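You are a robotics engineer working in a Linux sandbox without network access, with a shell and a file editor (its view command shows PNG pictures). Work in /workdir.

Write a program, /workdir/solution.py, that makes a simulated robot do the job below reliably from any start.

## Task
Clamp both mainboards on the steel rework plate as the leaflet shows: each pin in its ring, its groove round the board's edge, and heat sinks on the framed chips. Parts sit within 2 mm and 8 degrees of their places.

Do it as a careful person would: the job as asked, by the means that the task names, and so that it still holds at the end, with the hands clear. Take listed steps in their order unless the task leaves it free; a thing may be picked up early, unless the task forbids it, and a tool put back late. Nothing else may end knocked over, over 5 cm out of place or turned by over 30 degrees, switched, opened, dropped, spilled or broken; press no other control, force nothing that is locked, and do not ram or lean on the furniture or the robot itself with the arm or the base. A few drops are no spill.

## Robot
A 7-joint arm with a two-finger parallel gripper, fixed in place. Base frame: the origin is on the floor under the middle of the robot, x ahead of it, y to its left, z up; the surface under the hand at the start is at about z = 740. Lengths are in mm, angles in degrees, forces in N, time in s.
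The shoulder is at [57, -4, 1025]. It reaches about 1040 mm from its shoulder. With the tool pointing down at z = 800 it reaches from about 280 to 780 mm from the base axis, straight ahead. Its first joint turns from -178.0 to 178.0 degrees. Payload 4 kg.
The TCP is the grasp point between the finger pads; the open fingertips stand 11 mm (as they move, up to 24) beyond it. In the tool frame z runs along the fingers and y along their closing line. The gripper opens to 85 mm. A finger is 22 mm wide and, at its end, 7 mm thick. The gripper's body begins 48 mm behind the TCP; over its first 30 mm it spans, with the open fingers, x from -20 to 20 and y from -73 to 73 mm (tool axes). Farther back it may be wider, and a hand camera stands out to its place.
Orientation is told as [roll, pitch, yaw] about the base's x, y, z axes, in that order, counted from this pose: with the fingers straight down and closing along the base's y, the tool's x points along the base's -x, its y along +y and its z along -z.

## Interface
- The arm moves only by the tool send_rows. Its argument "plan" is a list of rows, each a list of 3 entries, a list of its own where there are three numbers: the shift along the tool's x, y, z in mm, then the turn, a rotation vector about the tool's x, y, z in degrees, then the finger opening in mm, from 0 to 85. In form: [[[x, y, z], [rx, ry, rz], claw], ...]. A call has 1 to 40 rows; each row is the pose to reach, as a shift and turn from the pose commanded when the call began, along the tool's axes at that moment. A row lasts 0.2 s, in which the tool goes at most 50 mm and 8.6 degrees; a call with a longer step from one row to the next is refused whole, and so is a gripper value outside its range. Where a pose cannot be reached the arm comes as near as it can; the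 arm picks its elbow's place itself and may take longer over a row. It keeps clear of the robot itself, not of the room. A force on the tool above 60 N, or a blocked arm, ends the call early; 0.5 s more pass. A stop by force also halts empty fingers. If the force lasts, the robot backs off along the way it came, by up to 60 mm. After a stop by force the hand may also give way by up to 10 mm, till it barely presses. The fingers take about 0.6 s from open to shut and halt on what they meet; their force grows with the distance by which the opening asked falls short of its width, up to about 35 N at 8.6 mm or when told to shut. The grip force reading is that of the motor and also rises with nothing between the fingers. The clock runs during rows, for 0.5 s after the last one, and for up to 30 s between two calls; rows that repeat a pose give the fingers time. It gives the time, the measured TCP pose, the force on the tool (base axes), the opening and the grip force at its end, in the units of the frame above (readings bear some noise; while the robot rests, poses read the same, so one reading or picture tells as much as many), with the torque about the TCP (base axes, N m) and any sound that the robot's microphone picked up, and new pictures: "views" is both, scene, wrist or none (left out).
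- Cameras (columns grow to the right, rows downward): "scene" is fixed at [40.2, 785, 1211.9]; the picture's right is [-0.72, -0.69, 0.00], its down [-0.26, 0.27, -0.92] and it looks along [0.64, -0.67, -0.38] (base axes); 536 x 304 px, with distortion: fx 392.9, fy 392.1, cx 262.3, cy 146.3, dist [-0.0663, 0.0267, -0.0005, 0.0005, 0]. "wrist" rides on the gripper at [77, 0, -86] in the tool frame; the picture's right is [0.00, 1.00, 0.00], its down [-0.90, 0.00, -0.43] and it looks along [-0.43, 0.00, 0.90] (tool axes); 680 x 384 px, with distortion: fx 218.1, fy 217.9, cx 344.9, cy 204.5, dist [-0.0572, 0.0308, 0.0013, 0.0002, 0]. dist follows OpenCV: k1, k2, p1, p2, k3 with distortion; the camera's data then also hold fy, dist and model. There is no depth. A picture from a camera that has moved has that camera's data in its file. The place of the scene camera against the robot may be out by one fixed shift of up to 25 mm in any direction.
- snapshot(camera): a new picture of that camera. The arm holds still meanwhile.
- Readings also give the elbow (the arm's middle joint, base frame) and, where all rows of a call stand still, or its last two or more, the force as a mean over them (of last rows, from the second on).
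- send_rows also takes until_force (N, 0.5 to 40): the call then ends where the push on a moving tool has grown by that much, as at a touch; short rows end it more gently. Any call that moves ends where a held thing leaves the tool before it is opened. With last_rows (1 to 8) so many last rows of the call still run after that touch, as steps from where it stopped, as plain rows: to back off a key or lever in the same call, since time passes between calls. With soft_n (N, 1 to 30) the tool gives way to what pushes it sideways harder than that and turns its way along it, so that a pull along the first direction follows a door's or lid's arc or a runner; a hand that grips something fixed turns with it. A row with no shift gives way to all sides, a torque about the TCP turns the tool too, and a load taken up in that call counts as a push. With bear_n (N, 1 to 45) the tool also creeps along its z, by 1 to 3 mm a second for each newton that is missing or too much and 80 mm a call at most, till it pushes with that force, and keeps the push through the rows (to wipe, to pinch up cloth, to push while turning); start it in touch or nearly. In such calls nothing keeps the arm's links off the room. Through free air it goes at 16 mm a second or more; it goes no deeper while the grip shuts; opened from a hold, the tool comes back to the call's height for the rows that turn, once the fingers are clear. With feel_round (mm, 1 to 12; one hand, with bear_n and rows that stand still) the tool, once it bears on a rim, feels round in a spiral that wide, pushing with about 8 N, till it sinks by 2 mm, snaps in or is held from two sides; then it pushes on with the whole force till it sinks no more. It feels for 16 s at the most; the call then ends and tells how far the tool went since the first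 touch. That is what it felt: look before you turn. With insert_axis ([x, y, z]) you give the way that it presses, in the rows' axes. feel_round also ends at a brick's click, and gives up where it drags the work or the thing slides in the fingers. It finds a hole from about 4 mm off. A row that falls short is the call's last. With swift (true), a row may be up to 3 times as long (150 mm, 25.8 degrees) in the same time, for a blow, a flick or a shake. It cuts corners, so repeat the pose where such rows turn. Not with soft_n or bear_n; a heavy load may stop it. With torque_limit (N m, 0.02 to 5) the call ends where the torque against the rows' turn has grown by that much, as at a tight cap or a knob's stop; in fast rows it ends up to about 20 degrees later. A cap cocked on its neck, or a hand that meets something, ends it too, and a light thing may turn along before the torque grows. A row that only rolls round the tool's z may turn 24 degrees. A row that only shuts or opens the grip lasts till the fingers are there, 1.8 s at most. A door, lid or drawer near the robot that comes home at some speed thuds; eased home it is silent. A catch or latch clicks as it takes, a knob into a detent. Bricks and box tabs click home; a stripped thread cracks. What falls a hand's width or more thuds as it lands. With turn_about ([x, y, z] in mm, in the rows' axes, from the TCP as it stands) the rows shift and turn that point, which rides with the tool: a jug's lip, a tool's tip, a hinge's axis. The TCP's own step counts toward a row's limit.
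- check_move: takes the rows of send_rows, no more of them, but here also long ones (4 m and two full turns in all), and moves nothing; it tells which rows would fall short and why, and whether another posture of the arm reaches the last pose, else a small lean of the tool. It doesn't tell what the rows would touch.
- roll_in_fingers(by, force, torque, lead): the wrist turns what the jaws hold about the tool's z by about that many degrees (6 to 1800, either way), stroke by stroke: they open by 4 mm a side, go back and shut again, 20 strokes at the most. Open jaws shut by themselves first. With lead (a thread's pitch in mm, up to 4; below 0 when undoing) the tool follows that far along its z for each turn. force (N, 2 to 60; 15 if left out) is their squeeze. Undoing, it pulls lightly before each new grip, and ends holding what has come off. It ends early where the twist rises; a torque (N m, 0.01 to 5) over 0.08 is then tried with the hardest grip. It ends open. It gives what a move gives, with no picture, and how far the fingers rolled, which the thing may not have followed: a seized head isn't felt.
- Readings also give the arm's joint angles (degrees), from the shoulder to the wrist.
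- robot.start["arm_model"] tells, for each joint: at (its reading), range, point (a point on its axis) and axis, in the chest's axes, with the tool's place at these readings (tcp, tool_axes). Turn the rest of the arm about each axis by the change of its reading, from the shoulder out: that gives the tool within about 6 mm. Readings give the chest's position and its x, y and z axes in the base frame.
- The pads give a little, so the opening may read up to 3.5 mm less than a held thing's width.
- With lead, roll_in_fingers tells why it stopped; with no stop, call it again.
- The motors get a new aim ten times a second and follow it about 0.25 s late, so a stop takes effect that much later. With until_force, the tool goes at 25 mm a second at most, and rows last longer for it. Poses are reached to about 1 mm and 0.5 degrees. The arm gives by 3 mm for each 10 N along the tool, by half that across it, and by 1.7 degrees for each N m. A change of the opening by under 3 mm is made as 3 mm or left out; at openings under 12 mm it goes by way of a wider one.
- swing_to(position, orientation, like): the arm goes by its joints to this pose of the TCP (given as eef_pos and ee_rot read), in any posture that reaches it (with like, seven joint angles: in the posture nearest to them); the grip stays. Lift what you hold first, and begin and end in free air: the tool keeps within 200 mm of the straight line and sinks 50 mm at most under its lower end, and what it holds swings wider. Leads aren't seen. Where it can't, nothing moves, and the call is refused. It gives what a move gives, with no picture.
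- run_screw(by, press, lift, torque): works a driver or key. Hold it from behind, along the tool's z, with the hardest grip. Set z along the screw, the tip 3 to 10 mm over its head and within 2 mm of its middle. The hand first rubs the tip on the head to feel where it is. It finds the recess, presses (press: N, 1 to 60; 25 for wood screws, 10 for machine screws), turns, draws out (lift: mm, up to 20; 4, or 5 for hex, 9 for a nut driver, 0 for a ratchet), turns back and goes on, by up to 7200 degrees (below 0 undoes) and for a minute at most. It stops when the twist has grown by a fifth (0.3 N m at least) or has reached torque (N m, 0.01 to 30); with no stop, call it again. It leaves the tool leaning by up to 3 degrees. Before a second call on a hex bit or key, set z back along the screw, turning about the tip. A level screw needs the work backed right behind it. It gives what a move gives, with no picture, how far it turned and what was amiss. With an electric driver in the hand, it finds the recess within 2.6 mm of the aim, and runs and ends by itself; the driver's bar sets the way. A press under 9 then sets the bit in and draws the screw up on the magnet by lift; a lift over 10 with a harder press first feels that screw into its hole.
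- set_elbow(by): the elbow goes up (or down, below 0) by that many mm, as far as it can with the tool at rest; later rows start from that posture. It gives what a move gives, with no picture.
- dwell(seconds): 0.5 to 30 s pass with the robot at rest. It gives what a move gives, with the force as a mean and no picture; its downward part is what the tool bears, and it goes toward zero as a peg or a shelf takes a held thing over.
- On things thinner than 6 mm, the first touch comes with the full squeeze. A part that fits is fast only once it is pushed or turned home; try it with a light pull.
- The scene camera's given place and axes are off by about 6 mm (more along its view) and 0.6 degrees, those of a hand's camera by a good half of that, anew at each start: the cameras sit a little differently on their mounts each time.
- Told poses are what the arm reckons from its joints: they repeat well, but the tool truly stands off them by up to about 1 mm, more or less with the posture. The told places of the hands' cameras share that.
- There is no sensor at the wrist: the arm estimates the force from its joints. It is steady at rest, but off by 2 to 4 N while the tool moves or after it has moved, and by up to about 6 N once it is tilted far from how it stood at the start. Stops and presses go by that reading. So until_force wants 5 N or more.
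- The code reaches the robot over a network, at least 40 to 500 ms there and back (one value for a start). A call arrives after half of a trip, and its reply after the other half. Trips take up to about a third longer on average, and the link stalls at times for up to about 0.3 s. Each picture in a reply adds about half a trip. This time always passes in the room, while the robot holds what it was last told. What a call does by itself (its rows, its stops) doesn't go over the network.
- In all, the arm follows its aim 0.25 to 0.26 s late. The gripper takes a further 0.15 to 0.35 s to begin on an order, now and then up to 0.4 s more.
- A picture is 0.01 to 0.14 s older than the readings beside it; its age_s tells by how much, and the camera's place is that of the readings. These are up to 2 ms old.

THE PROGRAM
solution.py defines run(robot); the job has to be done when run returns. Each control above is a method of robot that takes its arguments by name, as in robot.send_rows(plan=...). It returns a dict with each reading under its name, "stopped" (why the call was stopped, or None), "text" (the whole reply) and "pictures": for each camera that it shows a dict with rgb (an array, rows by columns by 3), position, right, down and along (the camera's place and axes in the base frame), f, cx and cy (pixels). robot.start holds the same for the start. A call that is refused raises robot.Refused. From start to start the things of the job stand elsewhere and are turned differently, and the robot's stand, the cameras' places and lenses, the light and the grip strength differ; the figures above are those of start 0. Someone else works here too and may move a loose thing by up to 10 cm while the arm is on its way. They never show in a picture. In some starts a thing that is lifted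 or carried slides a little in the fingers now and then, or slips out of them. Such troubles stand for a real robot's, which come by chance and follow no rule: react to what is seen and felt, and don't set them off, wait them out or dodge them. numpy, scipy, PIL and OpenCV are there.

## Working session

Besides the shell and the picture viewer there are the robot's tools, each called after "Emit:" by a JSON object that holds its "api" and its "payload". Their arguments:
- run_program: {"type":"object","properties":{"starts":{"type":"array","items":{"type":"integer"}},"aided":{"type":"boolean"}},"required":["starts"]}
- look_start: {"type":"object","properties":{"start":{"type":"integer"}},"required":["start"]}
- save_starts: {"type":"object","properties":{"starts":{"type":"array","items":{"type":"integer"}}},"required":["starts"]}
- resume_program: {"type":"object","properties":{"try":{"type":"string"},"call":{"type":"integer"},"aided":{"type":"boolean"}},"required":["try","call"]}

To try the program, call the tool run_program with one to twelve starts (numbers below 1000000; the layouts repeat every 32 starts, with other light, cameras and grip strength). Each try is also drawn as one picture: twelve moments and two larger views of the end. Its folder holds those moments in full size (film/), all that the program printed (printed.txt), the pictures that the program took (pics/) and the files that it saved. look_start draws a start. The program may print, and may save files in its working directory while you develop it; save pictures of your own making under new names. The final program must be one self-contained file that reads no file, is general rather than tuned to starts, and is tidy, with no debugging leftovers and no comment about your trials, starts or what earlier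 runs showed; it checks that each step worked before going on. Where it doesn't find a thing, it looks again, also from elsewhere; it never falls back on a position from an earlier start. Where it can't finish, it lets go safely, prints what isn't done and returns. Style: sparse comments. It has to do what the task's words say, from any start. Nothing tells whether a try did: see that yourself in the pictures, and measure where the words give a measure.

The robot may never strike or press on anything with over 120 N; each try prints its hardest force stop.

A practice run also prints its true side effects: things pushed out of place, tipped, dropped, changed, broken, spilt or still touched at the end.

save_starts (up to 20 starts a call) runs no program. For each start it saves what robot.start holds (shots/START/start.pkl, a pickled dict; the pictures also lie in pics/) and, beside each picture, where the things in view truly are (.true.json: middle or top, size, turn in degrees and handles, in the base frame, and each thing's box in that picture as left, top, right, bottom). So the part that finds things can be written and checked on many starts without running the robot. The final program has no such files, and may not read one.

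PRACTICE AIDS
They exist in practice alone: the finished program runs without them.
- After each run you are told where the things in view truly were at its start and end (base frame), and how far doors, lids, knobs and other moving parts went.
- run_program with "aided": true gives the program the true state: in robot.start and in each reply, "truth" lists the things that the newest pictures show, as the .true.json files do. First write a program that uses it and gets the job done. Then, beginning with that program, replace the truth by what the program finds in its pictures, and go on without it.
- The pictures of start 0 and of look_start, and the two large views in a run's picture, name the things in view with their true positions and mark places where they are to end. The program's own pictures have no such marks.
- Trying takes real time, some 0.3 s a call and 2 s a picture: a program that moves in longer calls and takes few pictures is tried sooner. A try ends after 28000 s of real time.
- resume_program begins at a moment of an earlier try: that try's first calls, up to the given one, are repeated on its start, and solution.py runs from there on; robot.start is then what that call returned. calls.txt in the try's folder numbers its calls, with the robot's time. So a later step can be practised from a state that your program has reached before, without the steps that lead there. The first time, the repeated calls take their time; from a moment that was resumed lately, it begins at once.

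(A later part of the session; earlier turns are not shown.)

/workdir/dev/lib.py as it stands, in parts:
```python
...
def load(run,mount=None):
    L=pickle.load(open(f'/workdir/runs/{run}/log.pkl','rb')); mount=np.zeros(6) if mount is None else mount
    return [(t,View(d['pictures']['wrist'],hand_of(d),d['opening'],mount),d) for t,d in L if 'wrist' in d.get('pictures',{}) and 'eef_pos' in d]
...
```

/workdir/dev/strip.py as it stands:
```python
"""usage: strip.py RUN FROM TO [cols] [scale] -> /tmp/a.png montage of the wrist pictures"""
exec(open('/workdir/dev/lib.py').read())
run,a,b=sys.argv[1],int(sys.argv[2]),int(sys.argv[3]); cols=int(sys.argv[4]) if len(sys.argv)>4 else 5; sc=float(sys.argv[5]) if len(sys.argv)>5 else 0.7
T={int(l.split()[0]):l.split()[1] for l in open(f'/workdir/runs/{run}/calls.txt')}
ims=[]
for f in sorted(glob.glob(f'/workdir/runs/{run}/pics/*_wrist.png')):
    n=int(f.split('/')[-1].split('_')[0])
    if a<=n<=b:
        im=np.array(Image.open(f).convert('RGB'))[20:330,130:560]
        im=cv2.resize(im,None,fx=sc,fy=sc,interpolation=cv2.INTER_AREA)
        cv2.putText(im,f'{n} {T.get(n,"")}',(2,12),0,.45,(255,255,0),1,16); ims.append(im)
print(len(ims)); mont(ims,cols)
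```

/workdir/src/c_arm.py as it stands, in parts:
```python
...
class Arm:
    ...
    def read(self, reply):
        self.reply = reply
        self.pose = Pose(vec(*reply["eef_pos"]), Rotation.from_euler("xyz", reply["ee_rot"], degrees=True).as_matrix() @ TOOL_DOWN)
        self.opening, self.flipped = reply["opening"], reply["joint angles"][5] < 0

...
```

```bash
cd /workdir; cat dev/span.sh | head -5; python3 - <<'E'
exec(open('/workdir/dev/lib.py').read())
L=pickle.load(open('runs/070_start410/log.pkl','rb'))
for e in L:
    if 136<=e['call']<=154: print(e['call'],e['clock'],e['name'],e['opts'] if e['opts'] else '',e['eef_pos'],'F',e['force'],'op',e['opening'],e['claw'],'g',e['grip_force'],e['stopped'] or '')
E
grep -n "def grasp" -A34 src/e_job.py | cut -c1-190; grep -n "def release" -A16 src/e_job.py | cut -c1-190; python3 dev/strip.py 070_start410 138 200 4 0.72
```

```text
#!/bin/bash
# usage: span.sh run from to [regex to drop]
/workdir/dev/show.sh $1 "${4:-zzzz}" | awk -F'[][ ]' -v a=$2 -v b=$3 '/^\[/{n=$2} n>=a && n<=b' | cut -c1-140
136 341.6 send_rows {'views': 'none', 'until_force': 15} [618.3, 88.6, 785.7] F [-1.3, -0.6, 1.1] op 14.8 10.0 g 17.3 
137 343.5 send_rows {'views': 'none', 'until_force': 20} [614.1, 88.5, 785.4] F [-1.3, 0.1, 0.2] op 14.8 10.0 g 17.7 
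138 345.7 send_rows {'views': 'wrist', 'until_force': 20} [610.4, 88.1, 785.6] F [-1.0, 0.0, 0.2] op 14.8 10.0 g 17.3 
139 347.7 send_rows {'views': 'none'} [610.3, 88.4, 785.4] F [-1.3, -0.4, -0.1] op 22.8 23.0 g 0.1 
140 349.4 send_rows {'views': 'none'} [610.2, 88.1, 804.8] F [-2.7, -0.2, 0.7] op 22.8 23.0 g 0.0 
141 351.4 send_rows {'views': 'wrist'} [537.5, 4.3, 807.5] F [-0.6, -1.0, 1.0] op 84.8 85.0 g 0.2 
142 353.5 send_rows {'views': 'wrist'} [534.1, 134.9, 808.1] F [-1.8, 0.6, 1.1] op 84.8 85.0 g 0.1 
143 355.8 send_rows {'views': 'wrist'} [554.4, 39.3, 808.5] F [-1.1, 0.4, 1.0] op 84.8 85.0 g 0.0 
144 357.8 send_rows {'views': 'wrist'} [553.3, 99.5, 808.8] F [-2.1, 1.4, 0.1] op 84.8 85.0 g 0.0 
145 360.1 send_rows {'views': 'wrist'} [609.9, 89.7, 804.9] F [-0.6, -0.2, 0.2] op 27.2 27.0 g 0.1 
146 362.5 send_rows {'views': 'none', 'until_force': 7} [610.4, 89.9, 786.3] F [-0.4, 0.5, 0.9] op 27.2 27.0 g 0.0 
147 364.2 send_rows {'views': 'none'} [610.5, 90.0, 786.6] F [-0.4, 0.5, 1.0] op 19.2 19.0 g 0.1 
148 365.5 send_rows {'views': 'none'} [610.5, 90.0, 786.6] F [-0.4, 0.4, 1.1] op 16.4 16.0 g 0.2 
149 366.9 send_rows {'views': 'none'} [610.5, 90.1, 786.6] F [-0.6, 0.6, 1.3] op 14.8 13.0 g 17.3 
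150 368.2 send_rows {'views': 'none'} [610.5, 90.2, 786.6] F [-0.7, 0.4, 1.2] op 14.8 10.0 g 17.6 
151 369.9 send_rows {'views': 'none'} [618.0, 89.8, 786.7] F [-1.8, -0.6, 1.5] op 14.8 10.0 g 17.4 
152 372.0 send_rows {'views': 'none'} [617.5, 90.5, 815.0] F [-1.1, -1.5, -1.6] op 14.8 10.0 g 17.2 
153 373.5 send_rows {'views': 'wrist'} [618.0, 88.3, 814.6] F [-1.0, -0.2, -0.4] op 14.8 10.0 g 16.9 
154 376.0 send_rows {'views': 'none', 'until_force': 7} [612.8, 83.7, 792.7] F [0.1, -0.5, 0.1] op 14.8 10.0 g 17.5 
98:    def grasp(self, thing, plan):
99-        """From the hover over a thing, comes down round it and grips, in steps: a quick finger on a pin would kick the plate."""
100-        grip, goal = plan.grip, plan.start @ plan.grip.tool
101-        for _ in range(2):
102-            if self.straight(goal, step=4, rest=1, until_force=7) or np.linalg.norm(self.arm.pose.p - goal.p) < 1.5:
103-                break
104-        else:
105-            raise Failed("the fingers met something on their way down")
106-        for spare in (4, 1, -2, -5):
107-            if spare < plan.start_spare:
108-                self.set_claw(grip.width + spare)
109-        note("   gripped", self.arm.opening, self.arm.reply["grip_force"], goal.local(self.arm.pose.p))  # dev
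110-        if not grip.width - 3.6 < self.arm.opening < grip.width + 1.5:
111-            self.set_claw(grip.width + plan.start_spare)
112-            raise Failed("the fingers did not close on the part as planned")
113-        self.site.loose.remove(thing)
114-        self.held = Held(thing.kind, Pose(self.arm.pose.local(plan.start.p) * [1, 0, 1], grip.tool.R.T), grip.width, goal)
115-
116-    def push(self, board, pusher, path):
117-        """Bears down behind a board, so that the fingertips can't ride over its edge, and pushes it with their narrow sides."""
118-        hands = [pose @ pusher.tool for pose in path]
119-        self.go([self.planner.hover(hands[0], hand_points(pusher.width))], pusher.width)
120-        self.straight(hands[0].shifted(7 * UP), step=4, until_force=7)
121-        self.feel(hands[0])
122-        done = self.move([hand.at_height(self.arm.pose.p[2] - 1.3) for hand in hands], until_force=16)
123-        board.pose, board.sure = path[-1], False
124-        self.rise()
125-        if not done:
126-            raise Failed("a board met something as it was pushed")
127-
128-    def release(self, spare):
129-        """Eases the press and lets go."""
130-        arm = self.arm
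131-        if arm.aim.p[2] < arm.pose.p[2] - 0.3:
132-            self.move([Pose(arm.pose.p, arm.aim.R)], until_force=15)
128:    def release(self, spare):
129-        """Eases the press and lets go."""
130-        arm = self.arm
131-        if arm.aim.p[2] < arm.pose.p[2] - 0.3:
132-            self.move([Pose(arm.pose.p, arm.aim.R)], until_force=15)
133-        held, self.held = self.held, None
134-        self.set_claw(held.width + spare)
135-
136-    def set_down(self, goal, spare):
137-        """Sets the held thing down with the tool at goal, as a loose thing."""
138-        held = self.held
139-        self.rise()
140-        self.go([self.planner.hover(goal, self.solid())])
141-        self.straight(goal.shifted(7 * UP), step=4, until_force=7)
142-        self.feel(goal, 7)
143-        self.site.loose.append(Thing(held.kind, Pose(self.arm.pose(held.offset.p), np.eye(3))))
144-        self.release(spare)
25
```

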